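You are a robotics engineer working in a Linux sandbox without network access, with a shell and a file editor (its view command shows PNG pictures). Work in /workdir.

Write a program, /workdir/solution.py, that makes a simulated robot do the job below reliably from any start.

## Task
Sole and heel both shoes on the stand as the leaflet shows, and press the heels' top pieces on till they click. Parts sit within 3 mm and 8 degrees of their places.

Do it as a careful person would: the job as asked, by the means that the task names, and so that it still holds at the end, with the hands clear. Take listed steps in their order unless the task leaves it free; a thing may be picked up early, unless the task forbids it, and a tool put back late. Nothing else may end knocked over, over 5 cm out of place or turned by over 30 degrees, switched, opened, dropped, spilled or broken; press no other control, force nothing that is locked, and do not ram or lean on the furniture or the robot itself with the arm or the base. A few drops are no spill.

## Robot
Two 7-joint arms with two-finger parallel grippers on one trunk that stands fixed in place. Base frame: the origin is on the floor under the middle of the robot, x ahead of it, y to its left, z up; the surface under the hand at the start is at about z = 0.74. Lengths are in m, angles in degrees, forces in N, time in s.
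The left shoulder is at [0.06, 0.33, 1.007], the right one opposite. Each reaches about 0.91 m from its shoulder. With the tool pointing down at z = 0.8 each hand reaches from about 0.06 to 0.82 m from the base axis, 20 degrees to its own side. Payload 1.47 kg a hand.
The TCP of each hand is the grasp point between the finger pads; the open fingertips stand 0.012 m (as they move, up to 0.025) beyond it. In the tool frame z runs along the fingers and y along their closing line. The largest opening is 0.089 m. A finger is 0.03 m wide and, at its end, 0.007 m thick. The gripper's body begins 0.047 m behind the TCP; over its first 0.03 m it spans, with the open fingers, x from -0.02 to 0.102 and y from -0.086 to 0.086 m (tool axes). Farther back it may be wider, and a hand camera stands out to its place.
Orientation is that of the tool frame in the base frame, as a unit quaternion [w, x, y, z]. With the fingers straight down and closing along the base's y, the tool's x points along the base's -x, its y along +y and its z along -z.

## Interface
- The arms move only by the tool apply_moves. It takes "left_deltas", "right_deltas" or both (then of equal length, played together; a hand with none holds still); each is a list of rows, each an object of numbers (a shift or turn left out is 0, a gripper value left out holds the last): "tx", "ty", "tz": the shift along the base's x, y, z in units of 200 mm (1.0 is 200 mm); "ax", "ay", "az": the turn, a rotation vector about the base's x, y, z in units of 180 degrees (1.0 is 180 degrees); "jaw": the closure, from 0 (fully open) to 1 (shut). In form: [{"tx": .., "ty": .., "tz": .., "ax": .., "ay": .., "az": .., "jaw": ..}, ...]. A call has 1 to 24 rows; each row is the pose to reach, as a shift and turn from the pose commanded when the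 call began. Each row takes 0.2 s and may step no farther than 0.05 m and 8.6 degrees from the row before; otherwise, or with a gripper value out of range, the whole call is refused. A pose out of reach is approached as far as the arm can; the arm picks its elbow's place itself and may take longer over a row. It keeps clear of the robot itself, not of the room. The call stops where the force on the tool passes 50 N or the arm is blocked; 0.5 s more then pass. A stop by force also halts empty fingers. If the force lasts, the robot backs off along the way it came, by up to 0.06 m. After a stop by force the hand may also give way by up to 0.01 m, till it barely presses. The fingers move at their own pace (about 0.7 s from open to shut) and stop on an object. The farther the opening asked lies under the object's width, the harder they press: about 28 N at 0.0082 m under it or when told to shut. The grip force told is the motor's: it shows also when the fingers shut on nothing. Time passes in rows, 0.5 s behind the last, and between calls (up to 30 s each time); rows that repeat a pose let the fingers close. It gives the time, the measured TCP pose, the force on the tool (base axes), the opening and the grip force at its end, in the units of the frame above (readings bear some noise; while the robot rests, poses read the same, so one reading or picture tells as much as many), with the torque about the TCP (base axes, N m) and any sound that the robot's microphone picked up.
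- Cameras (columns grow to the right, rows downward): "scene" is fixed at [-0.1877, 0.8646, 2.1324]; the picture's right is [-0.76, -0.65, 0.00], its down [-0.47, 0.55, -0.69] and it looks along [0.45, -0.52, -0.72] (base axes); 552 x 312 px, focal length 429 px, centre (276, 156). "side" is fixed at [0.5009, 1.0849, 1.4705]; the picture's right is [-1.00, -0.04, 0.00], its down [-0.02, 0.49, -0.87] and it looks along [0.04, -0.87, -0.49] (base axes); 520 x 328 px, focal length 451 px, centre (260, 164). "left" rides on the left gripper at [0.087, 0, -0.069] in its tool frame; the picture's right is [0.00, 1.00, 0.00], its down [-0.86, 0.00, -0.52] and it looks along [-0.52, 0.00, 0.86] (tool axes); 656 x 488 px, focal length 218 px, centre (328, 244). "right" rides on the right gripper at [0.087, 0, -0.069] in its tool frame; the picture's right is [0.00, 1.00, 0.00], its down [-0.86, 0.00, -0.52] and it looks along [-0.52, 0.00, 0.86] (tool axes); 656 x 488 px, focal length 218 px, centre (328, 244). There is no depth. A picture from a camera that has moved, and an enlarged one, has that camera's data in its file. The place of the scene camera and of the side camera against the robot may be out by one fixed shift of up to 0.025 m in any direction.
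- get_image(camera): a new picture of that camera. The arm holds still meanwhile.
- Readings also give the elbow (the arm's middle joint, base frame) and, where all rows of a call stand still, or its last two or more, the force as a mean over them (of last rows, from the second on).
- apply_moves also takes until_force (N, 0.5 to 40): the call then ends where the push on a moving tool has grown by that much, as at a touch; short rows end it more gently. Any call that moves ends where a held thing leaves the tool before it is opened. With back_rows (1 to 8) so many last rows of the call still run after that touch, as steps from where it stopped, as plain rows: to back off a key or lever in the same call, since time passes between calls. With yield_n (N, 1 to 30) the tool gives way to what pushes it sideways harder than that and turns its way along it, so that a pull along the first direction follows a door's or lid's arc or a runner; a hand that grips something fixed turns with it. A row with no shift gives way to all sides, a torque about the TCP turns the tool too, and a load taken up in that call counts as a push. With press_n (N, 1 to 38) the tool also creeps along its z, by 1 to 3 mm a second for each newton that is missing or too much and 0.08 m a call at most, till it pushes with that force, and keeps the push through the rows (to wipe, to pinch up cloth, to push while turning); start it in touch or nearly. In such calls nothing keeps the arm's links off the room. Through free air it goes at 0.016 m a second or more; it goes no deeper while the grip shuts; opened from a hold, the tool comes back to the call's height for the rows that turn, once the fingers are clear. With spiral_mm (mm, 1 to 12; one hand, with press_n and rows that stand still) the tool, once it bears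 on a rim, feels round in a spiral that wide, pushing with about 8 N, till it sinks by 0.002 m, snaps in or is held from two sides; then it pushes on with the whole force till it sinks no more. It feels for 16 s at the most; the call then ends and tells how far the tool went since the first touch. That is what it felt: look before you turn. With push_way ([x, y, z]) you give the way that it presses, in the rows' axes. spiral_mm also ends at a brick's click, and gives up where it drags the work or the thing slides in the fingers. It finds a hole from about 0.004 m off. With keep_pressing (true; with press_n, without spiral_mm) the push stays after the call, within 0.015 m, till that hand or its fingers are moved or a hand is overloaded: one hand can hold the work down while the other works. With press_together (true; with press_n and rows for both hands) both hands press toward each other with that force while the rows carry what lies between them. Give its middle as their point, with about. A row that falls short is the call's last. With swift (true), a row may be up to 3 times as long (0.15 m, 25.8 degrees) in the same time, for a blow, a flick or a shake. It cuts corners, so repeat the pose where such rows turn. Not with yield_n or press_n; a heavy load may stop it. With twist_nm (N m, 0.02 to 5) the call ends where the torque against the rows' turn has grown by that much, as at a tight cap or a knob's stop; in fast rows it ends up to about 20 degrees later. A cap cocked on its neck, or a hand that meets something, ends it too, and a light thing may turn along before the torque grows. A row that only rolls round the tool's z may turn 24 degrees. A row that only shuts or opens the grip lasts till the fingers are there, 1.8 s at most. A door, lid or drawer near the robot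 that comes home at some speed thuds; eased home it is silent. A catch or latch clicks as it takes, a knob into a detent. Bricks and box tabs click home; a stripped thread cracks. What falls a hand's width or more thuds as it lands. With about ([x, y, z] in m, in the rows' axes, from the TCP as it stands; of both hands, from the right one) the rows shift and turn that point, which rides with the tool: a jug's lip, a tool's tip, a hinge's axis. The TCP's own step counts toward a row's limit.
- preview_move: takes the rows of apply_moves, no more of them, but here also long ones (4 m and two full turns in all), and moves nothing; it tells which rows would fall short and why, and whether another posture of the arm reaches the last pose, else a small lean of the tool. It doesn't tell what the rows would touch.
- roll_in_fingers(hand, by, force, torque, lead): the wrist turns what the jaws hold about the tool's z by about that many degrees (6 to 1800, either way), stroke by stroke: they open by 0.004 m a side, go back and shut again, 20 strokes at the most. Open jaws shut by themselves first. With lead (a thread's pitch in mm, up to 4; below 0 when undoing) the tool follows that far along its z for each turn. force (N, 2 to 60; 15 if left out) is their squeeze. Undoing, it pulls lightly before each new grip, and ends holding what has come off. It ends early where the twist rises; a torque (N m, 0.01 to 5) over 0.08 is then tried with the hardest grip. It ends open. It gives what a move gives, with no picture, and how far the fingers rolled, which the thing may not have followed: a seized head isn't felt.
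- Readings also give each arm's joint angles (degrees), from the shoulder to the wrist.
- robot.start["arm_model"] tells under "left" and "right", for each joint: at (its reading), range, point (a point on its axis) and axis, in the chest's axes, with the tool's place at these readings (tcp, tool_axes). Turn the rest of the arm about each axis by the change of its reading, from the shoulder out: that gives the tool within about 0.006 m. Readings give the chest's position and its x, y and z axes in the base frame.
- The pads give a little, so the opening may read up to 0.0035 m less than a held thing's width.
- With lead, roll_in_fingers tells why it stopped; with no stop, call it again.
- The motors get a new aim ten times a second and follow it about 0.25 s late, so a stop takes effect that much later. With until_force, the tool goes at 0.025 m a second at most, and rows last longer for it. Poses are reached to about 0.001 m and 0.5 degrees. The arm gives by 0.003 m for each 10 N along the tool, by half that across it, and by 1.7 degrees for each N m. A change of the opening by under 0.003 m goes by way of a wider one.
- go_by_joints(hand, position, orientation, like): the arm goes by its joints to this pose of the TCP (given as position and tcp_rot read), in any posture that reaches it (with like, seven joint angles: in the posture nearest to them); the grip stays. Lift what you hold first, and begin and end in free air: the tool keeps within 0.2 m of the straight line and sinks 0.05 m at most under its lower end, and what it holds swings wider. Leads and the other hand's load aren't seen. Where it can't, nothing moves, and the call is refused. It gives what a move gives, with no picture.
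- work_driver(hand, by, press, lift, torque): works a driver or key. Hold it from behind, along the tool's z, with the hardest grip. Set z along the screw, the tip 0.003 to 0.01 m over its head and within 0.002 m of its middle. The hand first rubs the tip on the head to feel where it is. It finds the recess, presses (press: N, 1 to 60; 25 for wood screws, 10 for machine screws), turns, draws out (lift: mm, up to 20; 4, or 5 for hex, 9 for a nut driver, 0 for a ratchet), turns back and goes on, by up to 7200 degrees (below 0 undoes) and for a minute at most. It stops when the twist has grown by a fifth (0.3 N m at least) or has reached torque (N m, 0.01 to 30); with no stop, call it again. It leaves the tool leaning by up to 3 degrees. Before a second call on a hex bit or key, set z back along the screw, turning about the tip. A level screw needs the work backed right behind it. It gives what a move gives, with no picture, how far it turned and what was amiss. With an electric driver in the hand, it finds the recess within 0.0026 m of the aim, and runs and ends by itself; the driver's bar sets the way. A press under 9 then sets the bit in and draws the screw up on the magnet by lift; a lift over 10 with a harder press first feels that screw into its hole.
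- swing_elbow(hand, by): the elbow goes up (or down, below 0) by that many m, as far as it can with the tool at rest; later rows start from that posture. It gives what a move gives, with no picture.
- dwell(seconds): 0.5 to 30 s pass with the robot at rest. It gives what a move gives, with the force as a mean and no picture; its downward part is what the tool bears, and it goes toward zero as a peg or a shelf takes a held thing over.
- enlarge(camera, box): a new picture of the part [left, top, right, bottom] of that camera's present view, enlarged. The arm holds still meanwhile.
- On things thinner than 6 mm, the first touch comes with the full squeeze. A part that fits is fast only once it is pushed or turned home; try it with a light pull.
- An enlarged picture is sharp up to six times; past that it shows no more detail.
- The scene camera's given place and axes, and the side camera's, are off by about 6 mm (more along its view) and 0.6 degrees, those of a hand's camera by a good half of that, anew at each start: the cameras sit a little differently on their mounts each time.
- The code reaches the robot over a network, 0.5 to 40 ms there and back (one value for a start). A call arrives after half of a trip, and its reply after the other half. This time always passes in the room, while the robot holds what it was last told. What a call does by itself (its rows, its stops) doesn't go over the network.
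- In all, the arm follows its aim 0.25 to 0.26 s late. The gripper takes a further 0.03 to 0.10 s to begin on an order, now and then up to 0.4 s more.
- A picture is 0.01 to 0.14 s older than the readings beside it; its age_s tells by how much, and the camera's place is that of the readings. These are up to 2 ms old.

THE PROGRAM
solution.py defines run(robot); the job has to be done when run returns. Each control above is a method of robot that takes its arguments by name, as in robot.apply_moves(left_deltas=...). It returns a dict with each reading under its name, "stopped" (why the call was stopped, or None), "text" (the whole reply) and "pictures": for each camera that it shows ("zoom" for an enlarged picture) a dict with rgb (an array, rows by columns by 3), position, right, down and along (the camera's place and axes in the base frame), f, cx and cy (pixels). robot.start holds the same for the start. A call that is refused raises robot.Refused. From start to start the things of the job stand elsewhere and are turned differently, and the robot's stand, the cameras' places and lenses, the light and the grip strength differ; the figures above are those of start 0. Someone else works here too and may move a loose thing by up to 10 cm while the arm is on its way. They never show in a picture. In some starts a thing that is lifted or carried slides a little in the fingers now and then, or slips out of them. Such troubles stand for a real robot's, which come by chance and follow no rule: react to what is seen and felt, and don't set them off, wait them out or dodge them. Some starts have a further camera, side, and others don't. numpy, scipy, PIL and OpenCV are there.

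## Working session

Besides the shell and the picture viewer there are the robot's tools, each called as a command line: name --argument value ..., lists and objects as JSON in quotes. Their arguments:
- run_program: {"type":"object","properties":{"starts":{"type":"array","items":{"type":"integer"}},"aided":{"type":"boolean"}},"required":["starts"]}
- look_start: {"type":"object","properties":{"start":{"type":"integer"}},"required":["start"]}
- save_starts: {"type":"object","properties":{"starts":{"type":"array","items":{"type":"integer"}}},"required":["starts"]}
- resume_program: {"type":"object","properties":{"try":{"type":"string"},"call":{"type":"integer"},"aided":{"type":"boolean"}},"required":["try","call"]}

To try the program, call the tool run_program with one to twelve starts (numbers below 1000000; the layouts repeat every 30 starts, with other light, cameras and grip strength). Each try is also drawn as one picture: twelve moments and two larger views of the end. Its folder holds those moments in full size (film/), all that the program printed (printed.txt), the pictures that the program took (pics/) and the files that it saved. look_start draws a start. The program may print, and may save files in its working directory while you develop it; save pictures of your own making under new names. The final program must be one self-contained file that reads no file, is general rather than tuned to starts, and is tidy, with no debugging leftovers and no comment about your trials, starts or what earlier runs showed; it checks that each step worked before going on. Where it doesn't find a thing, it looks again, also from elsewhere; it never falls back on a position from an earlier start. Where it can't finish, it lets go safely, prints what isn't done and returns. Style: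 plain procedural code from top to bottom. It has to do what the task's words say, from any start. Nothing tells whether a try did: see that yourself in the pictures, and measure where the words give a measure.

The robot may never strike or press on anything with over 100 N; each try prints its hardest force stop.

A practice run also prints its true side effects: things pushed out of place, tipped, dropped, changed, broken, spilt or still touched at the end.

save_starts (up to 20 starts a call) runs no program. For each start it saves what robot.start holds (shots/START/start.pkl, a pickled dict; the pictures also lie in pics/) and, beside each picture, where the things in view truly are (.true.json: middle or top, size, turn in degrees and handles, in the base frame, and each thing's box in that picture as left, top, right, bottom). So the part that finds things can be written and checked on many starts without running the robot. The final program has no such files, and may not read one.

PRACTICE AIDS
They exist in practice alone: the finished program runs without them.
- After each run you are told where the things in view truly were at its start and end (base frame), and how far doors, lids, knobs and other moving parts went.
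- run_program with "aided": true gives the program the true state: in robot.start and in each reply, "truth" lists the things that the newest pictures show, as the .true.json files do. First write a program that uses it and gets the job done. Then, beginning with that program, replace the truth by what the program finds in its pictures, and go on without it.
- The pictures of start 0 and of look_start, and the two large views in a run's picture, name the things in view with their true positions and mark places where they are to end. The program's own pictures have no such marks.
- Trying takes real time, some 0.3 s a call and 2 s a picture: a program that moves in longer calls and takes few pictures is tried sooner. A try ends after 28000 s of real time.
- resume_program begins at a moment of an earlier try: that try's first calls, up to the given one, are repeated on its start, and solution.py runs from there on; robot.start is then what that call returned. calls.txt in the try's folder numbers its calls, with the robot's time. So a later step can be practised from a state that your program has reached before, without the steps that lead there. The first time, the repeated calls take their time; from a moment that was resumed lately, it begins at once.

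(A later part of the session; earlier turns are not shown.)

run_program --starts '[1,2,3,5]' --aided true

```text
start 1: the program ran to its end; ended at 332 s after 210 calls; force stops 1, the hardest at 50 N; side effects: none; picture: runs/018_start1/film.png
truly, at the start (base frame, m): blue shank middle [0.726, -0.405, 0.757], turned -12.0 degrees; right-foot cork filler middle [0.617, -0.382, 0.757], turned -12.0 degrees; right-foot treaded outsole middle [0.663, -0.204, 0.758], turned -12.0 degrees; cream heel lift middle [0.685, -0.313, 0.758], turned -12.0 degrees; brown heel lift middle [0.525, -0.278, 0.758], turned -12.0 degrees; orange heel lift middle [0.767, -0.331, 0.758], turned -12.0 degrees; red heel lift middle [0.607, -0.296, 0.758], turned -12.0 degrees; blue shank middle [0.651, 0.411, 0.757], turned 5.0 degrees; left-foot cork filler middle [0.54, 0.402, 0.757], turned 5.0 degrees; left-foot treaded outsole middle [0.562, 0.22, 0.758], turned 5.0 degrees; cream heel lift middle [0.516, 0.318, 0.758], turned 5.0 degrees; brown heel lift middle [0.681, 0.332, 0.758], turned 5.0 degrees; orange heel lift middle [0.437, 0.311, 0.758], turned 5.0 degrees; red heel lift middle [0.601, 0.325, 0.758], turned 5.0 degrees; black heel top piece middle [0.513, -0.359, 0.759], turned -12.0 degrees; black heel top piece middle [0.434, 0.392, 0.759], turned 5.0 degrees
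truly, at the end (base frame, m): blue shank middle [0.662, -0.041, 0.868], turned 0.0 degrees; right-foot cork filler middle [0.76, -0.024, 0.874], turned 0.0 degrees; right-foot treaded outsole middle [0.663, -0.204, 0.758], turned -12.0 degrees; cream heel lift middle [0.685, -0.313, 0.758], turned -12.0 degrees; brown heel lift middle [0.525, -0.278, 0.758], turned -12.0 degrees; orange heel lift middle [0.767, -0.331, 0.758], turned -12.0 degrees; red heel lift middle [0.607, -0.296, 0.758], turned -12.0 degrees; blue shank middle [0.662, 0.071, 0.868], turned -1.0 degrees; left-foot cork filler middle [0.743, 0.076, 0.868], turned 0.0 degrees; left-foot treaded outsole middle [0.562, 0.22, 0.758], turned 5.0 degrees; cream heel lift middle [0.516, 0.318, 0.758], turned 5.0 degrees; brown heel lift middle [0.681, 0.332, 0.758], turned 5.0 degrees; orange heel lift middle [0.437, 0.311, 0.758], turned 5.0 degrees; red heel lift middle [0.601, 0.325, 0.758], turned 5.0 degrees; black heel top piece middle [0.513, -0.359, 0.759], turned -12.0 degrees; black heel top piece middle [0.434, 0.392, 0.759], turned 5.0 degrees
ful 1.015 [791.6 55.9 744.5 | 17.4 0.2 -0.3]
#185 286s    truth right-foot cork filler [0.755, -0.029, 0.875] 3 11 [0.864, 0.886]
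#185 286s measure [793.4 56.9 742.4 | 18.0 0.0 -0.0] 0.4266
#185 286s doubtful 1.001 [857.0 45.3 746.0 | -125.1 0.2 1.5]
#186 286s    truth right-foot cork filler [0.755, -0.029, 0.875] 3 11 [0.864, 0.886]
#186 286s measure [857.0 44.3 742.6 | -128.5 16.6 17.9] 0.6014
#186 286s found [857.0 44.3 742.6 | -128.5 16.6 17.9]
#190 298s    truth right-foot cork filler [0.759, -0.023, 0.876] 1 10 [0.866, 0.886]
#190 298s measure [855.0 46.9 742.9 | -134.9 -23.1 6.8] 0.4056
#195 308s doubtful 0.7233 [561.3 58.7 758.4 | 107.9 0.6 0.8]
#196 308s    truth right-foot cork filler [0.76, -0.024, 0.874] 0 0 [0.871, 0.877]
#196 308s measure [563.1 47.3 772.3 | 110.3 15.7 14.8] 0.4406
#196 308s doubtful 0.68 [560.9 60.7 746.2 | 116.1 1.2 0.3]
#197 308s    truth right-foot cork filler [0.76, -0.024, 0.874] 0 0 [0.871, 0.877]
#197 308s measure [561.1 58.3 760.5 | 112.2 15.2 13.0] 0.4406
#199 314s doubtful 0.8328 [618.9 54.5 765.7 | 32.6 -0.9 -0.7]
#200 314s    truth right-foot cork filler [0.76, -0.024, 0.874] 0 0 [0.871, 0.877]
#200 314s measure [624.5 65.0 753.7 | 33.3 0.0 -0.0] 0.3846
#200 314s doubtful 0.8156 [617.7 48.7 770.8 | -133.7 -1.8 -0.3]
#201 314s    truth right-foot cork filler [0.76, -0.024, 0.874] 0 0 [0.871, 0.877]
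#201 314s measure [620.7 54.3 764.8 | -134.1 -7.8 -0.2] 0.3916
#203 320s doubtful 0.8408 [775.4 -334.4 765.8 | 167.7 0.1 -0.2]
#204 320s    truth right-foot cork filler [0.76, -0.024, 0.874] 0 0 [0.871, 0.877]
#204 320s measure [775.5 -334.3 764.5 | 167.6 -0.0 0.0] 0.3916
#204 320s doubtful 0.8248 [774.6 -334.4 769.1 | 167.8 0.3 -0.4]
#205 320s    truth right-foot cork filler [0.76, -0.024, 0.874] 0 0 [0.871, 0.877]
#205 320s measure [775.4 -334.3 764.8 | 167.6 -0.0 0.0] 0.3916
#207 326s doubtful 1.017 [794.2 52.9 763.5 | 5.2 -1.4 -2.1]
#208 326s    truth right-foot cork filler [0.76, -0.024, 0.874] 0 0 [0.871, 0.877]
#208 326s measure [788.8 43.8 781.1 | 2.1 -0.8 -11.0] 0.5105
#208 326s doubtful 0.9869 [787.5 46.0 773.9 | 6.3 -1.1 -2.0]
#209 326s    truth right-foot cork filler [0.76, -0.024, 0.874] 0 0 [0.871, 0.877]
#209 326s measure [785.7 39.7 787.0 | 2.8 -0.0 -10.4] 0.5105
Not done: right cork filler, left outsole, right outsole, left cream lift, right cream lift, left brown lift, right brown lift, left orange lift, right orange lift, left red lift, right red lift, left top piece, right top piece
cpu 43.522747834

start 2: the program ran to its end; ended at 317 s after 230 calls; force stops 0; side effects: none; picture: runs/018_start2/film.png
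truly, at the start (base frame, m): blue shank middle [0.783, -0.364, 0.757], turned 6.0 degrees; right-foot cork filler middle [0.672, -0.375, 0.757], turned 6.0 degrees; right-foot treaded outsole middle [0.66, -0.193, 0.758], turned 6.0 degrees; cream heel lift middle [0.715, -0.289, 0.758], turned 6.0 degrees; brown heel lift middle [0.553, -0.306, 0.758], turned 6.0 degrees; orange heel lift middle [0.798, -0.281, 0.758], turned 6.0 degrees; red heel lift middle [0.636, -0.297, 0.758], turned 6.0 degrees; blue shank middle [0.727, 0.41, 0.757], turned 2.0 degrees; left-foot cork filler middle [0.615, 0.406, 0.757], turned 2.0 degrees; left-foot treaded outsole middle [0.629, 0.224, 0.758], turned 2.0 degrees; cream heel lift middle [0.588, 0.324, 0.758], turned 2.0 degrees; brown heel lift middle [0.753, 0.33, 0.758], turned 2.0 degrees; orange heel lift middle [0.508, 0.32, 0.758], turned 2.0 degrees; red heel lift middle [0.673, 0.327, 0.758], turned 2.0 degrees; black heel top piece middle [0.567, -0.386, 0.759], turned 6.0 degrees; black heel top piece middle [0.509, 0.401, 0.759], turned 2.0 degrees
truly, at the end (base frame, m): blue shank middle [0.712, -0.041, 0.868], turned 0.0 degrees; right-foot cork filler middle [0.853, -0.266, 0.743], turned -104.0 degrees; right-foot treaded outsole middle [0.66, -0.193, 0.758], turned 6.0 degrees; cream heel lift middle [0.715, -0.289, 0.758], turned 6.0 degrees; brown heel lift middle [0.553, -0.306, 0.758], turned 6.0 degrees; orange heel lift middle [0.798, -0.281, 0.758], turned 6.0 degrees; red heel lift middle [0.636, -0.297, 0.758], turned 6.0 degrees; blue shank middle [0.712, 0.071, 0.868], turned 0.0 degrees; left-foot cork filler middle [0.793, 0.075, 0.868], turned 0.0 degrees; left-foot treaded outsole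 middle [0.629, 0.224, 0.758], turned 2.0 degrees; cream heel lift middle [0.588, 0.324, 0.758], turned 2.0 degrees; brown heel lift middle [0.753, 0.33, 0.758], turned 2.0 degrees; orange heel lift middle [0.508, 0.32, 0.758], turned 2.0 degrees; red heel lift middle [0.673, 0.327, 0.758], turned 2.0 degrees; black heel top piece middle [0.567, -0.386, 0.759], turned 6.0 degrees; black heel top piece middle [0.509, 0.401, 0.759], turned 2.0 degrees
 0.5]
#188 270s   settle [-90.48, -14.01, 57.97] False [-0.1, -0.3, 0.1]
#190 272s   settle [-90.38, -13.51, 55.67] False [-0.1, -0.7, 0.1]
#190 272s grip 0.05633 0.0676 0 [-0.1, -0.7, 0.1] [8.9, 74.8, -7.4, 21.1, 3.3, 86.2, 107.5]
#193 275s doubtful 1.217 [864.4 -244.8 741.4 | -100.9 -2.8 -2.1]
#194 275s    truth right-foot cork filler [0.853, -0.266, 0.743] -104 180 [0.74, 0.746]
#194 275s measure [856.1 -245.7 752.4 | -100.5 -18.2 -4.2] 0.7398
#194 275s found [856.1 -245.7 752.4 | -100.5 -18.2 -4.2]
#196 279s    truth right-foot cork filler [0.853, -0.266, 0.743] -104 180 [0.74, 0.746]
#196 279s measure [865.3 -241.2 741.7 | -100.6 -10.7 -3.9] 0.6783
#198 280s    truth right-foot cork filler [0.853, -0.266, 0.743] -104 180 [0.74, 0.746]
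#198 280s measure [858.6 -243.6 749.4 | -100.0 -14.8 -4.6] 0.7967
#200 283s   settle [-90.64, -13.77, 68.77] False [-0.1, -0.4, -0.4]
#202 284s   settle [-90.94, -13.77, 66.37] False [-0.6, -0.2, -0.2]
#204 286s   settle [-90.74, -13.57, 64.07] False [0.3, -0.2, -0.8]
#206 288s   settle [-91.84, -13.77, 62.27] False [-0.5, 0.0, -0.7]
#208 290s   settle [-91.24, -13.67, 59.57] False [-0.2, 0.2, -0.4]
#208 290s grip 0.05633 0.0678 0.1 [-0.2, 0.2, -0.4] [7.6, 75.2, -3.9, 20.5, 1.7, 86.1, 106.9]
#211 292s doubtful 1.156 [864.1 -245.0 742.9 | -101.6 -3.1 -3.1]
#212 292s    truth right-foot cork filler [0.853, -0.266, 0.743] -104 180 [0.74, 0.746]
#212 292s measure [856.3 -245.5 751.9 | -100.5 -16.7 -4.0] 0.7458
#212 292s found [856.3 -245.5 751.9 | -100.5 -16.7 -4.0]
#214 295s    truth right-foot cork filler [0.853, -0.266, 0.743] -104 180 [0.74, 0.746]
#214 295s measure [855.9 -245.3 751.5 | -101.4 -15.2 -2.8] 0.741
#216 298s    truth right-foot cork filler [0.853, -0.266, 0.743] -104 180 [0.74, 0.746]
#216 298s measure [856.5 -245.5 753.3 | -100.5 -16.6 -4.0] 0.7672
#218 301s   settle [-88.69, -13.03, 65.37] False [0.8, 0.8, -0.4]
#220 303s   settle [-89.09, -13.33, 62.97] False [0.3, 0.6, -0.3]
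#222 304s   settle [-89.19, -13.13, 61.07] False [0.5, -0.2, 0.3]
#224 306s   settle [-88.49, -12.33, 58.67] False [0.1, 0.5, -0.3]
#226 308s   settle [-89.49, -12.73, 56.37] False [-0.8, 0.8, -0.2]
#226 308s grip 0.05633 0.0676 0.1 [-0.8, 0.8, -0.2] [8.1, 74.3, -4.1, 22.0, 0.5, 85.6, 107.6]
Not done: right cork filler, left outsole, right outsole, left cream lift, right cream lift, left brown lift, right brown lift, left orange lift, right orange lift, left red lift, right red lift, left top piece, right top piece
cpu 29.202607289

start 3: the program ran to its end; ended at 267 s after 164 calls; force stops 0; side effects: none; picture: runs/018_start3/film.png
truly, at the start (base frame, m): blue shank middle [0.709, -0.351, 0.757], turned 1.0 degrees; right-foot cork filler middle [0.598, -0.354, 0.757], turned 1.0 degrees; right-foot treaded outsole middle [0.6, -0.171, 0.758], turned 1.0 degrees; cream heel lift middle [0.647, -0.272, 0.758], turned 1.0 degrees; brown heel lift middle [0.484, -0.276, 0.758], turned 1.0 degrees; orange heel lift middle [0.731, -0.269, 0.758], turned 1.0 degrees; red heel lift middle [0.568, -0.274, 0.758], turned 1.0 degrees; blue shank middle [0.748, 0.431, 0.757], turned 9.0 degrees; left-foot cork filler middle [0.638, 0.414, 0.757], turned 9.0 degrees; left-foot treaded outsole middle [0.672, 0.234, 0.758], turned 9.0 degrees; cream heel lift middle [0.62, 0.329, 0.758], turned 9.0 degrees; brown heel lift middle [0.783, 0.355, 0.758], turned 9.0 degrees; orange heel lift middle [0.541, 0.317, 0.758], turned 9.0 degrees; red heel lift middle [0.704, 0.342, 0.758], turned 9.0 degrees; black heel top piece middle [0.492, -0.357, 0.759], turned 1.0 degrees; black heel top piece middle [0.533, 0.397, 0.759], turned 9.0 degrees
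truly, at the end (base frame, m): blue shank middle [0.612, -0.041, 0.868], turned 0.0 degrees; right-foot cork filler middle [0.691, -0.045, 0.87], turned -2.0 degrees; right-foot treaded outsole middle [0.6, -0.171, 0.758], turned 1.0 degrees; cream heel lift middle [0.647, -0.272, 0.758], turned 1.0 degrees; brown heel lift middle [0.484, -0.276, 0.758], turned 1.0 degrees; orange heel lift middle [0.731, -0.269, 0.758], turned 1.0 degrees; red heel lift middle [0.568, -0.274, 0.758], turned 1.0 degrees; blue shank middle [0.612, 0.071, 0.868], turned 0.0 degrees; left-foot cork filler middle [0.693, 0.076, 0.868], turned 0.0 degrees; left-foot treaded outsole middle [0.672, 0.234, 0.758], turned 9.0 degrees; cream heel lift middle [0.62, 0.329, 0.758], turned 9.0 degrees; brown heel lift middle [0.783, 0.355, 0.758], turned 9.0 degrees; orange heel lift middle [0.541, 0.317, 0.758], turned 9.0 degrees; red heel lift middle [0.704, 0.342, 0.758], turned 9.0 degrees; black heel top piece middle [0.492, -0.357, 0.759], turned 1.0 degrees; black heel top piece middle [0.533, 0.397, 0.759], turned 9.0 degrees
    truth right-foot cork filler [0.598, -0.354, 0.757] 1 0 [0.754, 0.76]
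#118 187s measure [579.4 -354.1 760.0 | 1.7 0.0 -0.0] 0.958
#120 189s    truth right-foot cork filler [0.598, -0.354, 0.757] 1 0 [0.754, 0.76]
#120 189s measure [579.3 -353.8 760.0 | 1.6 0.0 -0.0] 0.9371
#122 193s   settle [-0.35, 0.46, -0.31] False [0.2, 0.0, -0.2]
#123 194s grip 0.05633 0.0564 25.6 [-0.4, 0.0, -0.1] [13.3, 25.6, -16.1, 118.8, 11.9, 35.1, -12.2]
#124 196s    NEW right-foot cork filler [0.598, -0.353, 0.788] 1 3
#127 202s travel None [30.9, 45.0, -9.8, 62.2, 6.5, 71.5, 22.3]
#128 202s    truth right-foot cork filler [0.693, -0.044, 0.889] -1 3 [0.884, 0.893]
#128 202s in hand [-0.11, 0.18, -1.22] [-0.43, 5.6, 2.42] 0.7177 0.0564 [674.3 -44.2 890.1 | 2.5 5.5 -0.2]
#129 205s travel None [33.7, 39.2, -11.5, 73.2, 4.7, 61.5, 25.6]
#130 205s    truth right-foot cork filler [0.693, -0.045, 0.893] -3 6 [0.885, 0.901]
#130 205s in hand [-0.0, -0.09, -0.5] [-0.88, 1.55, 0.73] 0.7317 0.0564 [674.0 -44.7 891.7 | 1.1 1.6 -0.9]
#132 209s   settle [0.03, -0.43, 0.24] False [-0.1, -0.8, 0.9]
#137 215s    truth right-foot cork filler [0.693, -0.045, 0.87] -2 6 [0.863, 0.878]
#137 215s measure [674.2 -43.7 874.4 | -1.6 2.4 5.1] 0.986
#137 215s check [0.05, 0.51, 3.4] [5.18, 2.27, -1.79]
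#141 226s eased [0.58, -0.04, -0.0] [-0.7, 0.1, 5.7]
#145 230s    truth right-foot cork filler [0.692, -0.045, 0.87] -2 6 [0.863, 0.878]
#145 230s measure [673.7 -43.6 874.2 | -1.6 2.2 5.2] 1
#145 230s check [-0.44, 0.56, 3.14] [5.18, 2.16, -1.8]
#149 241s eased [1.47, -0.28, -0.06] [-1.0, -0.1, 4.9]
#153 246s    truth right-foot cork filler [0.691, -0.045, 0.87] -2 6 [0.863, 0.878]
#153 246s measure [672.8 -43.9 874.2 | -1.6 2.1 5.1] 1
#153 246s check [-1.31, 0.3, 3.16] [5.1, 1.99, -1.76]
#157 257s eased [1.54, 1.07, 0.39] [-0.5, 0.3, 5.1]
#161 261s    truth right-foot cork filler [0.691, -0.045, 0.87] -2 6 [0.863, 0.878]
#161 261s measure [672.9 -43.4 874.1 | -1.6 2.1 5.2] 1
#161 261s check [-1.26, 0.75, 3.09] [5.26, 2.05, -1.8]
#163 266s TEXT ['the right forearm leant on something, up to 21 N', 'stopped in row 13 (right hand): the arm was blocked; the commanded pose is now the measured one']
#164 267s TEXT ['the right forearm leant on something, up to 7 N']
Not done: right cork filler, left outsole, right outsole, left cream lift, right cream lift, left brown lift, right brown lift, left orange lift, right orange lift, left red lift, right red lift, left top piece, right top piece
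cpu 17.059457766

start 5: the program ran to its end; ended at 253 s after 160 calls; force stops 0; side effects: none; picture: runs/018_start5/film.png
truly, at the start (base frame, m): blue shank middle [0.771, -0.487, 0.757], turned 0.0 degrees; right-foot cork filler middle [0.659, -0.488, 0.757], turned 0.0 degrees; right-foot treaded outsole middle [0.665, -0.305, 0.758], turned 0.0 degrees; cream heel lift middle [0.71, -0.406, 0.758], turned 0.0 degrees; brown heel lift middle [0.547, -0.407, 0.758], turned 0.0 degrees; orange heel lift middle [0.794, -0.406, 0.758], turned 0.0 degrees; red heel lift middle [0.631, -0.406, 0.758], turned 0.0 degrees; blue shank middle [0.733, 0.306, 0.757], turned -9.0 degrees; left-foot cork filler middle [0.623, 0.324, 0.757], turned -9.0 degrees; left-foot treaded outsole middle [0.601, 0.142, 0.758], turned -9.0 degrees; cream heel lift middle [0.58, 0.249, 0.758], turned -9.0 degrees; brown heel lift middle [0.743, 0.223, 0.758], turned -9.0 degrees; orange heel lift middle [0.501, 0.261, 0.758], turned -9.0 degrees; red heel lift middle [0.664, 0.235, 0.758], turned -9.0 degrees; black heel top piece middle [0.553, -0.488, 0.759], turned 0.0 degrees; black heel top piece middle [0.519, 0.34, 0.759], turned -9.0 degrees
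truly, at the end (base frame, m): blue shank middle [0.662, -0.141, 0.868], turned 0.0 degrees; right-foot cork filler middle [0.664, -0.507, 0.755], turned 1.0 degrees; right-foot treaded outsole middle [0.665, -0.305, 0.758], turned 0.0 degrees; cream heel lift middle [0.71, -0.406, 0.758], turned 0.0 degrees; brown heel lift middle [0.547, -0.407, 0.758], turned 0.0 degrees; orange heel lift middle [0.794, -0.406, 0.758], turned 0.0 degrees; red heel lift middle [0.631, -0.406, 0.758], turned 0.0 degrees; blue shank middle [0.662, -0.028, 0.868], turned 0.0 degrees; left-foot cork filler middle [0.742, -0.024, 0.868], turned 0.0 degrees; left-foot treaded outsole middle [0.601, 0.142, 0.758], turned -9.0 degrees; cream heel lift middle [0.58, 0.249, 0.758], turned -9.0 degrees; brown heel lift middle [0.743, 0.223, 0.758], turned -9.0 degrees; orange heel lift middle [0.501, 0.261, 0.758], turned -9.0 degrees; red heel lift middle [0.664, 0.235, 0.758], turned -9.0 degrees; black heel top piece middle [0.553, -0.488, 0.759], turned 0.0 degrees; black heel top piece middle [0.519, 0.34, 0.759], turned -9.0 degrees
to 7 N', 'hardest press of base, trunk or arm so far: 36 N']
#143 224s    truth right-foot cork filler [0.664, -0.507, 0.755] 1 22 [0.742, 0.768]
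#143 224s measure [649.2 -503.7 754.5 | -1.0 22.3 -20.9] 0.8042
#144 228s TEXT ['hardest press of base, trunk or arm so far: 36 N']
#145 228s    truth right-foot cork filler [0.664, -0.507, 0.755] 1 22 [0.742, 0.768]
#145 228s measure [647.5 -505.8 756.4 | 1.9 0.4 16.7] 0.8561
#146 230s TEXT ['the right wrist leant on something, up to 13 N', 'hardest press of base, trunk or arm so far: 36 N', 'stopped in row 9 (right hand): the arm was blocked; the commanded pose is now the measured one']
#147 230s found [644.7 -505.0 749.0 | -0.5 1.1 -0.0]
#148 233s TEXT ['the right wrist leant on something, up to 6 N', 'hardest press of base, trunk or arm so far: 36 N']
#149 233s    truth right-foot cork filler [0.664, -0.507, 0.755] 1 22 [0.742, 0.768]
#149 233s measure [649.6 -503.9 756.3 | -1.6 24.9 -24.2] 0.8112
#150 237s TEXT ['hardest press of base, trunk or arm so far: 36 N']
#151 237s    truth right-foot cork filler [0.664, -0.507, 0.755] 1 22 [0.742, 0.768]
#151 237s measure [646.8 -506.9 754.6 | 2.0 0.9 16.1] 0.8042
#152 240s TEXT ['the right wrist leant on something, up to 41 N', 'hardest press of base, trunk or arm so far: 36 N', 'stopped in row 11 (right hand): the arm was blocked (hand on something outside); the commanded pose is now the measured one']
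#153 240s found [643.3 -505.2 747.4 | -1.3 -1.0 0.4]
#154 242s TEXT ['hardest press of base, trunk or arm so far: 36 N']
#155 242s    truth right-foot cork filler [0.664, -0.507, 0.755] 1 22 [0.742, 0.768]
#155 242s measure [649.7 -503.8 755.8 | -1.4 24.2 -23.1] 0.8042
#156 246s TEXT ['hardest press of base, trunk or arm so far: 36 N']
#157 246s    truth right-foot cork filler [0.664, -0.507, 0.755] 1 22 [0.742, 0.768]
#157 246s measure [646.1 -507.1 753.7 | 1.5 1.3 15.5] 0.8042
#158 249s TEXT ['the right wrist leant on something, up to 14 N', 'hardest press of base, trunk or arm so far: 36 N', 'stopped in row 10 (right hand): the arm was blocked; the commanded pose is now the measured one']
#159 251s TEXT ['hardest press of base, trunk or arm so far: 36 N']
#160 253s TEXT ['hardest press of base, trunk or arm so far: 36 N']
Not done: right cork filler, left outsole, right outsole, left cream lift, right cream lift, left brown lift, right brown lift, left orange lift, right orange lift, left red lift, right red lift, left top piece, right top piece
cpu 25.497381825
```

```bash
cd /workdir; for s in 1 2; do echo START $s; grep -vE "NEW|hardest press" runs/018_start$s/printed.txt | cut -c1-190 | head -105; done
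```

```text
START 1
#3 9s ===== left shoe
#17 31s first [590.2 75.3 870.0 | 0.0 0.0 -0.0] [-0.06, -0.15, -7.76] [0.13, -0.02, 0.07] [0.81, 0.76, 0.88, 0.74, 0.65, 0.65]
#20 37s shoe [590.2 75.3 871.1 | 0.0 0.0 -0.0] [-0.09, 0.26, -8.85] [0.15, -0.01, 0.06] [0.81, 0.75, 0.87, 0.72, 0.66, 0.67]
#22 43s ===== right shoe
#36 64s first [589.6 -45.0 870.4 | 0.0 -0.0 -0.0] [3.09, -4.54, 4.57] [-0.08, 0.48, -0.24] [0.81, 0.77, 0.93, 0.71, 0.76, 0.72]
#39 71s shoe [589.6 -45.0 870.9 | 0.0 -0.0 -0.0] [3.08, -4.29, 4.06] [-0.06, 0.48, -0.24] [0.81, 0.77, 0.94, 0.71, 0.77, 0.71]
#41 76s ===== left shank
#42 76s found [651.9 412.1 755.8 | 5.2 0.3 -0.2]
#45 81s    truth blue shank [0.651, 0.411, 0.757] 5 0 [0.754, 0.76]
#45 81s measure [650.4 411.0 759.8 | 5.1 0.0 -0.0] 0.9786
#47 83s    truth blue shank [0.651, 0.411, 0.757] 5 0 [0.754, 0.76]
#47 83s measure [650.6 411.0 760.0 | 5.1 0.0 -0.0] 0.9857
#49 87s   settle [0.88, -0.75, -0.47] False [0.0, 0.3, -0.2]
#50 88s grip 0.015 0.0147 27.8 [-0.5, 0.5, 0.3] [-4.6, 31.2, -3.2, 112.0, 5.3, 23.0, -6.8]
#52 91s TEXT ['stopped in row 3 (left hand): the held thing left the tool; the commanded pose is now the measured one']
#52 91s travel stopped in row 3 (left hand): the held thing left the tool; the commanded pose is now the measured one [-4.1, 25.1, -4.0, 111.5, 4.4, 28.8, -6.1]
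#52 91s NOT PLACED False
#58 100s    truth blue shank [0.649, 0.41, 0.757] 5 0 [0.754, 0.76]
#58 100s measure [678.7 69.3 902.4 | -2.5 -14.8 6.0] 0.5143
#61 105s found [650.2 410.9 756.5 | -175.2 -0.3 0.2]
#64 110s    truth blue shank [0.649, 0.41, 0.757] 5 0 [0.754, 0.76]
#64 110s measure [649.3 410.2 760.1 | 4.7 0.0 0.0] 0.9786
#66 112s    truth blue shank [0.649, 0.41, 0.757] 5 0 [0.754, 0.76]
#66 112s measure [649.2 409.8 760.1 | 4.7 -0.0 0.0] 0.9857
#68 115s   settle [-0.28, -0.61, 0.07] False [0.5, -0.2, 0.4]
#69 116s grip 0.015 0.0149 27.9 [0.6, -0.3, 1.1] [-1.5, 31.0, -6.3, 112.0, 9.1, 24.1, -9.8]
#73 125s travel None [24.4, 29.1, 0.6, 88.9, -7.6, 49.8, 29.2]
#74 125s    truth blue shank [0.661, 0.07, 0.895] 0 0 [0.892, 0.898]
#74 125s in hand [-0.11, -0.6, 0.42] [0.06, -0.07, -0.1] 0.8649 0.0149 [661.0 70.1 898.4 | -0.0 -0.2 -0.2]
#76 129s   enter False [0.11, 0.31, 5.95] [-2.8, -1.1, 1.9] [-0.01, 0.09, 0.02]
#81 136s    truth blue shank [0.662, 0.071, 0.868] -1 0 [0.865, 0.871]
#81 136s measure [661.2 71.1 870.1 | -0.5 0.0 -0.0] 0.9071
#81 136s check [-0.99, -0.22, -0.94] [0.02, -0.01, -0.53]
#83 140s ===== right shank
#84 140s found [727.1 -407.3 757.5 | 167.6 -0.9 0.1]
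#87 145s    truth blue shank [0.726, -0.405, 0.757] -12 0 [0.754, 0.76]
#87 145s measure [725.6 -405.3 760.2 | -12.4 -0.0 0.0] 0.9786
#89 147s    truth blue shank [0.726, -0.405, 0.757] -12 0 [0.754, 0.76]
#89 147s measure [725.5 -405.2 759.9 | -12.4 -0.0 -0.0] 0.9929
#91 151s   settle [-0.51, 0.53, 1.0] False [0.1, 1.0, 0.6]
#93 153s   settle [0.49, 0.53, 1.0] False [-0.2, 0.4, 0.5]
#95 155s   settle [-0.11, -0.57, 0.8] False [0.9, -0.3, -0.4]
#97 158s   settle [-0.11, 0.33, 0.3] False [-0.6, 0.6, 1.1]
#98 159s grip 0.015 0.0147 28.1 [0.7, 0.6, 0.2] [-1.1, 41.4, -5.7, 95.8, 3.3, 25.6, 4.7]
#102 167s travel None [27.5, 29.6, 0.4, 89.2, -11.5, 46.2, 34.7]
#103 167s    truth blue shank [0.661, -0.041, 0.896] 0 1 [0.892, 0.899]
#103 167s in hand [-0.98, 0.25, -0.14] [-0.92, 0.76, -0.14] 0.8462 0.0147 [660.1 -40.7 898.7 | -0.3 0.8 -0.8]
#105 172s   enter False [0.37, 0.02, 5.72] [0.5, -0.3, 0.1] [0.02, 0.04, 0.02]
#110 178s    truth blue shank [0.662, -0.041, 0.868] 0 0 [0.865, 0.871]
#110 178s measure [661.0 -40.8 870.3 | 0.5 0.0 -0.0] 0.9143
#110 178s check [-0.55, 0.09, -0.69] [0.01, 0.05, 0.46]
#112 183s ===== left cork filler
#113 183s found [520.8 399.6 758.5 | 5.0 -0.0 -0.2]
#116 187s    truth left-foot cork filler [0.54, 0.402, 0.757] 5 0 [0.754, 0.76]
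#116 187s measure [521.3 399.8 760.1 | 4.9 -0.0 0.0] 1
#118 189s    truth left-foot cork filler [0.54, 0.402, 0.757] 5 0 [0.754, 0.76]
#118 189s measure [521.1 399.5 760.1 | 4.9 0.0 -0.0] 0.993
#120 193s   settle [-0.69, 0.42, -0.11] False [1.0, -0.2, 0.1]
#121 194s grip 0.05633 0.056 28.1 [-0.3, 0.3, 0.3] [4.9, 14.6, -12.5, 138.3, 11.6, 17.8, -12.9]
#125 203s travel None [23.0, 45.9, -1.5, 61.8, -2.9, 63.2, 23.3]
#126 203s    truth left-foot cork filler [0.743, 0.075, 0.89] 0 0 [0.887, 0.893]
#126 203s in hand [0.04, 0.48, -1.31] [0.49, -4.91, -0.26] 0.8136 0.056 [724.1 74.8 891.5 | -0.0 -4.8 0.4]
#127 205s travel None [21.6, 51.9, -0.5, 50.0, -1.1, 72.9, 21.8]
#128 205s    truth left-foot cork filler [0.742, 0.076, 0.888] 0 5 [0.882, 0.895]
#128 205s in hand [-0.14, -0.1, -2.17] [-0.91, -3.0, 0.07] 0.875 0.056 [723.8 75.7 889.3 | 0.2 -3.3 -0.9]
#130 209s   settle [0.37, -0.59, 0.19] False [0.0, -0.9, 0.5]
#132 211s   settle [0.67, 0.21, 0.19] False [-0.9, -0.8, 1.1]
#137 217s    truth left-foot cork filler [0.743, 0.076, 0.868] 0 0 [0.865, 0.871]
#137 217s measure [724.6 75.5 870.8 | -0.4 0.0 0.0] 0.979
#137 217s check [0.39, 0.18, -0.23] [0.03, -0.02, -0.39]
#139 221s ===== right cork filler
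#140 221s found [598.3 -377.6 762.5 | -12.4 0.2 -1.2]
#143 226s    truth right-foot cork filler [0.617, -0.382, 0.757] -12 0 [0.754, 0.76]
#143 226s measure [598.7 -377.6 760.3 | -12.1 0.0 -0.0] 1
#145 228s    truth right-foot cork filler [0.617, -0.382, 0.757] -12 0 [0.754, 0.76]
#145 228s measure [598.4 -377.4 760.1 | -12.1 0.0 -0.0] 1
#147 232s   settle [-0.54, 0.17, 0.63] False [0.3, 0.6, -0.1]
#149 234s   settle [-0.54, -0.23, 0.63] False [0.1, 0.2, -0.4]
#151 236s   settle [-0.14, -0.03, -0.17] False [0.5, 0.3, 0.3]
#152 238s grip 0.05633 0.056 27.6 [-0.1, -0.1, 0.1] [3.0, 23.7, -7.4, 125.1, 2.7, 17.9, 6.5]
#156 246s travel None [23.9, 45.8, 1.3, 62.9, -7.5, 59.3, 27.9]
#157 246s    truth right-foot cork filler [0.743, -0.046, 0.89] 0 1 [0.887, 0.894]
#157 246s in hand [0.07, 0.04, 0.33] [0.66, -0.25, 0.44] 0.9754 0.056 [723.8 -45.7 893.6 | 0.6 -0.1 0.8]
#159 250s   settle [-4.22, 21.22, 10.37] True [3.1, 22.1, 5.7]
#160 250s TEXT ['stopped in row 1 (right hand): the force on the tool passed its limit at 50 N (the readings are from after the stop); the commanded pose is now the measured one']
#161 252s   settle [-1.22, 1.62, 3.97] True [0.4, 0.6, 1.3]
#163 254s   settle [0.38, -0.18, 3.57] False [-1.4, -1.5, 3.5]
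#165 256s   settle [0.58, -0.18, 3.57] True [0.1, -0.4, 1.2]
#166 258s travel None [24.6, 46.8, 0.7, 61.2, -8.0, 60.5, 28.8]
#166 258s NOT PLACED False
#170 263s    truth right-foot cork filler [0.755, -0.029, 0.875] 3 11 [0.864, 0.886]
#170 263s measure [728.6 -41.7 866.6 | 6.4 -21.7 2.9] 0.3077
#173 268s doubtful 0.8167 [775.6 -333.8 763.7 | 167.2 0.4 0.5]
#174 268s    truth right-foot cork filler [0.755, -0.029, 0.875] 3 11 [0.864, 0.886]
#174 268s measure [775.5 -333.8 763.9 | 167.7 0.0 0.0] 0.3916
#174 268s doubtful 0.6755 [782.3 -333.3 751.2 | 167.1 0.4 0.7]
#175 268s    truth right-foot cork filler [0.755, -0.029, 0.875] 3 11 [0.864, 0.886]
#175 268s measure [775.6 -335.8 773.1 | -174.8 -19.3 -20.7] 0.5105
#177 274s doubtful 0.9427 [618.0 54.8 766.1 | 32.8 -1.0 -0.8]
#178 274s    truth right-foot cork filler [0.755, -0.029, 0.875] 3 11 [0.864, 0.886]
#178 274s measure [624.3 66.4 752.9 | 33.4 0.0 -0.0] 0.3846
#178 274s doubtful 0.8163 [619.5 52.0 769.9 | -138.1 -1.5 1.6]
#179 274s    truth right-foot cork filler [0.755, -0.029, 0.875] 3 11 [0.864, 0.886]
#179 274s measure [617.7 49.6 769.7 | -131.7 -0.0 0.0] 0.2797
#181 280s doubtful 0.8087 [774.8 -333.7 767.6 | 167.3 0.1 -0.1]
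START 2
#4 10s ===== left shoe
#18 31s first [640.0 75.6 869.5 | 0.0 0.0 -0.0] [1.08, 1.75, -3.01] [-0.14, 0.1, -0.31] [0.81, 0.8, 0.87, 0.77, 0.66, 0.68]
#21 37s shoe [640.0 75.6 871.1 | 0.0 -0.0 -0.0] [1.07, 2.32, -4.49] [-0.09, 0.1, -0.32] [0.81, 0.8, 0.83, 0.76, 0.66, 0.67]
#23 43s ===== right shoe
#37 64s first [640.2 -44.3 871.0 | 0.0 -0.0 -0.0] [-3.39, 4.0, 4.65] [0.11, 0.07, -0.23] [0.8, 0.68, 0.98, 0.7, 0.65, 0.68]
#40 70s shoe [640.2 -44.3 871.3 | 0.0 -0.0 -0.0] [-3.38, 4.12, 4.33] [0.12, 0.08, -0.23] [0.8, 0.66, 0.99, 0.7, 0.65, 0.67]
#42 76s ===== left shank
#43 76s found [728.1 412.3 754.6 | 2.5 0.8 -0.0]
#46 80s    truth blue shank [0.727, 0.41, 0.757] 2 0 [0.754, 0.76]
#46 80s measure [726.9 410.7 760.1 | 2.4 0.0 0.0] 0.9786
#48 82s    truth blue shank [0.727, 0.41, 0.757] 2 0 [0.754, 0.76]
#48 82s measure [726.7 410.8 760.2 | 2.4 -0.0 0.0] 1
#50 86s   settle [-0.72, 0.72, -0.99] False [-0.4, 0.2, -0.5]
#52 88s   settle [-0.22, -0.08, 1.31] False [-1.3, -0.2, -0.6]
#54 90s   settle [0.18, -0.48, 0.01] False [0.1, 0.3, -0.3]
#55 92s grip 0.015 0.0148 28.3 [1.1, 0.3, 0.2] [3.0, 42.2, -11.3, 95.2, 19.3, 26.2, -17.8]
#59 100s travel None [33.5, 37.0, -13.7, 79.2, 1.3, 47.9, 23.2]
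#60 100s    truth blue shank [0.711, 0.07, 0.896] 0 0 [0.892, 0.899]
#60 100s in hand [-1.39, -0.37, -0.16] [-0.03, 0.27, -0.11] 0.8904 0.0148 [710.7 70.2 898.7 | 0.1 0.3 0.2]
#62 105s   enter False [-0.4, -0.6, 5.65] [-0.1, -0.4, -0.2] [0.02, 0.01, 0.03]
#67 110s    truth blue shank [0.712, 0.071, 0.868] 0 0 [0.865, 0.871]
#67 110s measure [711.7 71.6 871.0 | 0.2 0.0 -0.0] 0.8929
#67 110s check [-0.36, -0.01, -0.09] [0.02, 0.0, 0.18]
#69 115s ===== right shank
#70 115s found [785.5 -363.7 756.7 | 6.0 1.0 -0.0]
#73 120s    truth blue shank [0.783, -0.364, 0.757] 6 0 [0.754, 0.76]
#73 120s measure [783.5 -362.9 760.6 | 5.9 -0.0 -0.0] 0.9786
#75 122s    truth blue shank [0.783, -0.364, 0.757] 6 0 [0.754, 0.76]
#75 122s measure [783.5 -362.7 760.4 | 5.9 -0.0 -0.0] 0.9929
#77 126s   settle [-0.43, 0.49, 0.21] False [0.8, 0.0, 0.1]
#78 127s grip 0.015 0.015 27.6 [-0.6, -0.9, -0.4] [6.0, 52.0, -12.4, 77.2, 20.3, 35.0, -21.0]
#82 136s travel None [38.3, 40.6, -17.8, 73.9, 4.4, 50.6, 24.1]
#83 136s    truth blue shank [0.712, -0.039, 0.896] -1 0 [0.893, 0.899]
#83 136s in hand [-0.22, 0.87, 0.57] [-0.04, -0.27, -0.79] 0.863 0.015 [711.9 -38.5 899.7 | -0.9 -0.4 -0.0]
#85 140s   enter False [0.32, -0.67, 6.51] [-0.5, -0.5, -1.0] [0.0, 0.04, -0.02]
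#90 146s    truth blue shank [0.712, -0.041, 0.868] 0 0 [0.865, 0.871]
#90 146s measure [711.9 -40.8 870.7 | -0.0 0.0 0.0] 0.8929
#90 146s check [-0.3, -0.47, -0.53] [0.0, 0.02, -0.03]
#92 151s ===== left cork filler
#93 151s found [596.4 405.5 759.0 | 2.4 -0.0 -0.2]
#96 155s    truth left-foot cork filler [0.615, 0.406, 0.757] 2 0 [0.754, 0.76]
#96 155s measure [596.7 405.7 760.4 | 2.2 -0.0 0.0] 1
#98 157s    truth left-foot cork filler [0.615, 0.406, 0.757] 2 0 [0.754, 0.76]
#98 157s measure [596.8 405.5 760.4 | 2.1 0.0 0.0] 1
#100 160s   settle [0.46, 0.17, 0.39] False [0.7, -0.1, 0.8]
#101 162s grip 0.05633 0.056 28.1 [-0.3, 0.0, -0.1] [6.6, 23.7, -10.8, 128.9, 38.1, 7.1, -37.2]
#105 171s travel None [31.9, 49.5, -17.9, 61.9, 7.0, 49.6, 19.1]
#106 171s    truth left-foot cork filler [0.792, 0.076, 0.889] 0 1 [0.885, 0.892]
#106 171s in hand [0.5, 0.67, 0.41] [0.84, -0.92, -0.18] 0.9835 0.056 [773.6 75.7 892.5 | 0.1 -0.7 0.9]
#108 174s   settle [-0.04, 0.54, 0.29] False [-0.4, -0.2, 1.3]
#110 176s   settle [0.46, -0.06, 0.19] False [0.6, 0.8, 1.2]
#115 182s    truth left-foot cork filler [0.793, 0.075, 0.868] 0 0 [0.865, 0.871]
#115 182s measure [774.0 75.0 871.5 | -0.3 0.0 0.0] 0.986
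#115 182s check [-0.07, -0.68, 0.46] [0.02, 0.0, -0.34]
#117 186s ===== right cork filler
#118 186s found [654.1 -376.5 760.7 | 6.0 0.0 -0.7]
#121 191s    truth right-foot cork filler [0.672, -0.375, 0.757] 6 0 [0.754, 0.76]
#121 191s measure [654.2 -376.3 760.7 | 6.2 -0.0 -0.0] 1
#123 193s    truth right-foot cork filler [0.672, -0.375, 0.757] 6 0 [0.754, 0.76]
#123 193s measure [653.9 -376.3 760.6 | 6.2 -0.0 -0.0] 1
#125 196s   settle [0.17, 0.12, 1.31] False [-0.6, 0.4, 0.0]
#127 198s   settle [-0.33, 0.12, -0.39] False [-0.2, 0.4, -0.4]
#128 200s grip 0.05633 0.0548 27.4 [0.0, -0.1, 2.6] [8.5, 30.4, -10.0, 117.8, 48.3, 9.7, -51.4]
#131 205s TEXT ['heard: thud', 'stopped in row 7 (right hand): the held thing left the tool; the commanded pose is now the measured one']
#131 205s travel stopped in row 7 (right hand): the held thing left the tool; the commanded pose is now the measured one [33.4, 17.5, -29.6, 105.1, 14.3, 34.7, -7.8]
#131 205s NOT PLACED False
#136 212s    truth left-foot cork filler [0.793, 0.075, 0.868] 0 0 [0.865, 0.871]
#136 212s measure [773.3 -46.3 865.4 | -0.4 -2.0 4.7] 0.7133
#139 217s found [861.8 -247.2 745.1 | -102.8 -3.0 -2.2]
#142 226s    truth right-foot cork filler [0.853, -0.266, 0.743] -104 180 [0.74, 0.746]
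#142 226s measure [869.7 -240.5 738.2 | -100.8 -6.0 -3.8] 0.7122
#144 228s    truth right-foot cork filler [0.853, -0.266, 0.743] -104 180 [0.74, 0.746]
#144 228s measure [860.9 -243.3 747.3 | -100.1 -12.5 -4.2] 0.7281
#146 231s   settle [-89.4, -15.16, 63.4] False [-0.2, 0.0, 1.1]
#148 233s   settle [-89.4, -14.76, 61.3] False [0.1, -0.1, -0.1]
#150 235s   settle [-90.1, -14.36, 57.8] False [0.1, -0.2, -0.1]
#152 236s   settle [-89.3, -14.36, 56.8] False [-0.6, 0.3, 0.4]
#154 238s   settle [-89.1, -12.86, 55.1] False [0.6, 0.7, 0.0]
#154 238s grip 0.05633 0.0676 0.1 [0.6, 0.7, 0.0] [10.7, 73.2, -18.7, 26.4, 17.6, 82.4, 104.4]
#157 240s doubtful 1.196 [864.0 -244.3 741.9 | -100.8 -3.0 -2.4]
#158 240s    truth right-foot cork filler [0.853, -0.266, 0.743] -104 180 [0.74, 0.746]
#158 240s measure [856.6 -245.1 750.9 | -100.4 -16.1 -4.3] 0.7603
#158 240s found [856.6 -245.1 750.9 | -100.4 -16.1 -4.3]
#160 244s    truth right-foot cork filler [0.853, -0.266, 0.743] -104 180 [0.74, 0.746]
#160 244s measure [855.8 -245.4 751.3 | -101.5 -15.3 -2.7] 0.7246
#162 245s    truth right-foot cork filler [0.853, -0.266, 0.743] -104 180 [0.74, 0.746]
#162 245s measure [857.9 -242.8 756.4 | -100.5 -16.1 -3.6] 0.7857
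#164 248s   settle [-89.42, -14.94, 61.77] False [0.5, 0.7, -0.3]
#166 249s   settle [-90.32, -15.64, 59.47] False [-0.4, 0.2, -0.6]
#168 251s   settle [-90.52, -15.34, 57.57] False [0.2, -0.8, 0.1]
#170 253s   settle [-91.12, -15.24, 55.17] False [0.3, -0.2, 1.4]
#172 255s   settle [-91.22, -15.44, 53.67] False [0.1, 0.6, 0.4]
#172 255s grip 0.05633 0.068 0 [0.1, 0.6, 0.4] [9.5, 75.3, -13.1, 20.6, 9.3, 86.5, 106.2]
#175 257s doubtful 1.14 [864.1 -244.7 742.8 | -101.3 -3.0 -2.7]
#176 257s    truth right-foot cork filler [0.853, -0.266, 0.743] -104 180 [0.74, 0.746]
#176 257s measure [855.8 -245.5 752.4 | -100.6 -17.4 -4.0] 0.7265
#176 257s found [855.8 -245.5 752.4 | -100.6 -17.4 -4.0]
#178 261s    truth right-foot cork filler [0.853, -0.266, 0.743] -104 180 [0.74, 0.746]
#178 261s measure [856.0 -245.2 751.2 | -101.6 -15.4 -2.7] 0.75
#180 263s    truth right-foot cork filler [0.853, -0.266, 0.743] -104 180 [0.74, 0.746]
#180 263s measure [856.5 -243.9 754.0 | -100.7 -16.5 -3.7] 0.7586
#182 265s   settle [-88.48, -13.41, 65.07] False [0.3, 0.3, -0.2]
#184 267s   settle [-89.18, -12.91, 63.37] False [-0.6, 1.1, -0.9]
#186 268s   settle [-89.68, -13.71, 60.97] False [-0.1, -0.1, 0.5]
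#188 270s   settle [-90.48, -14.01, 57.97] False [-0.1, -0.3, 0.1]
```

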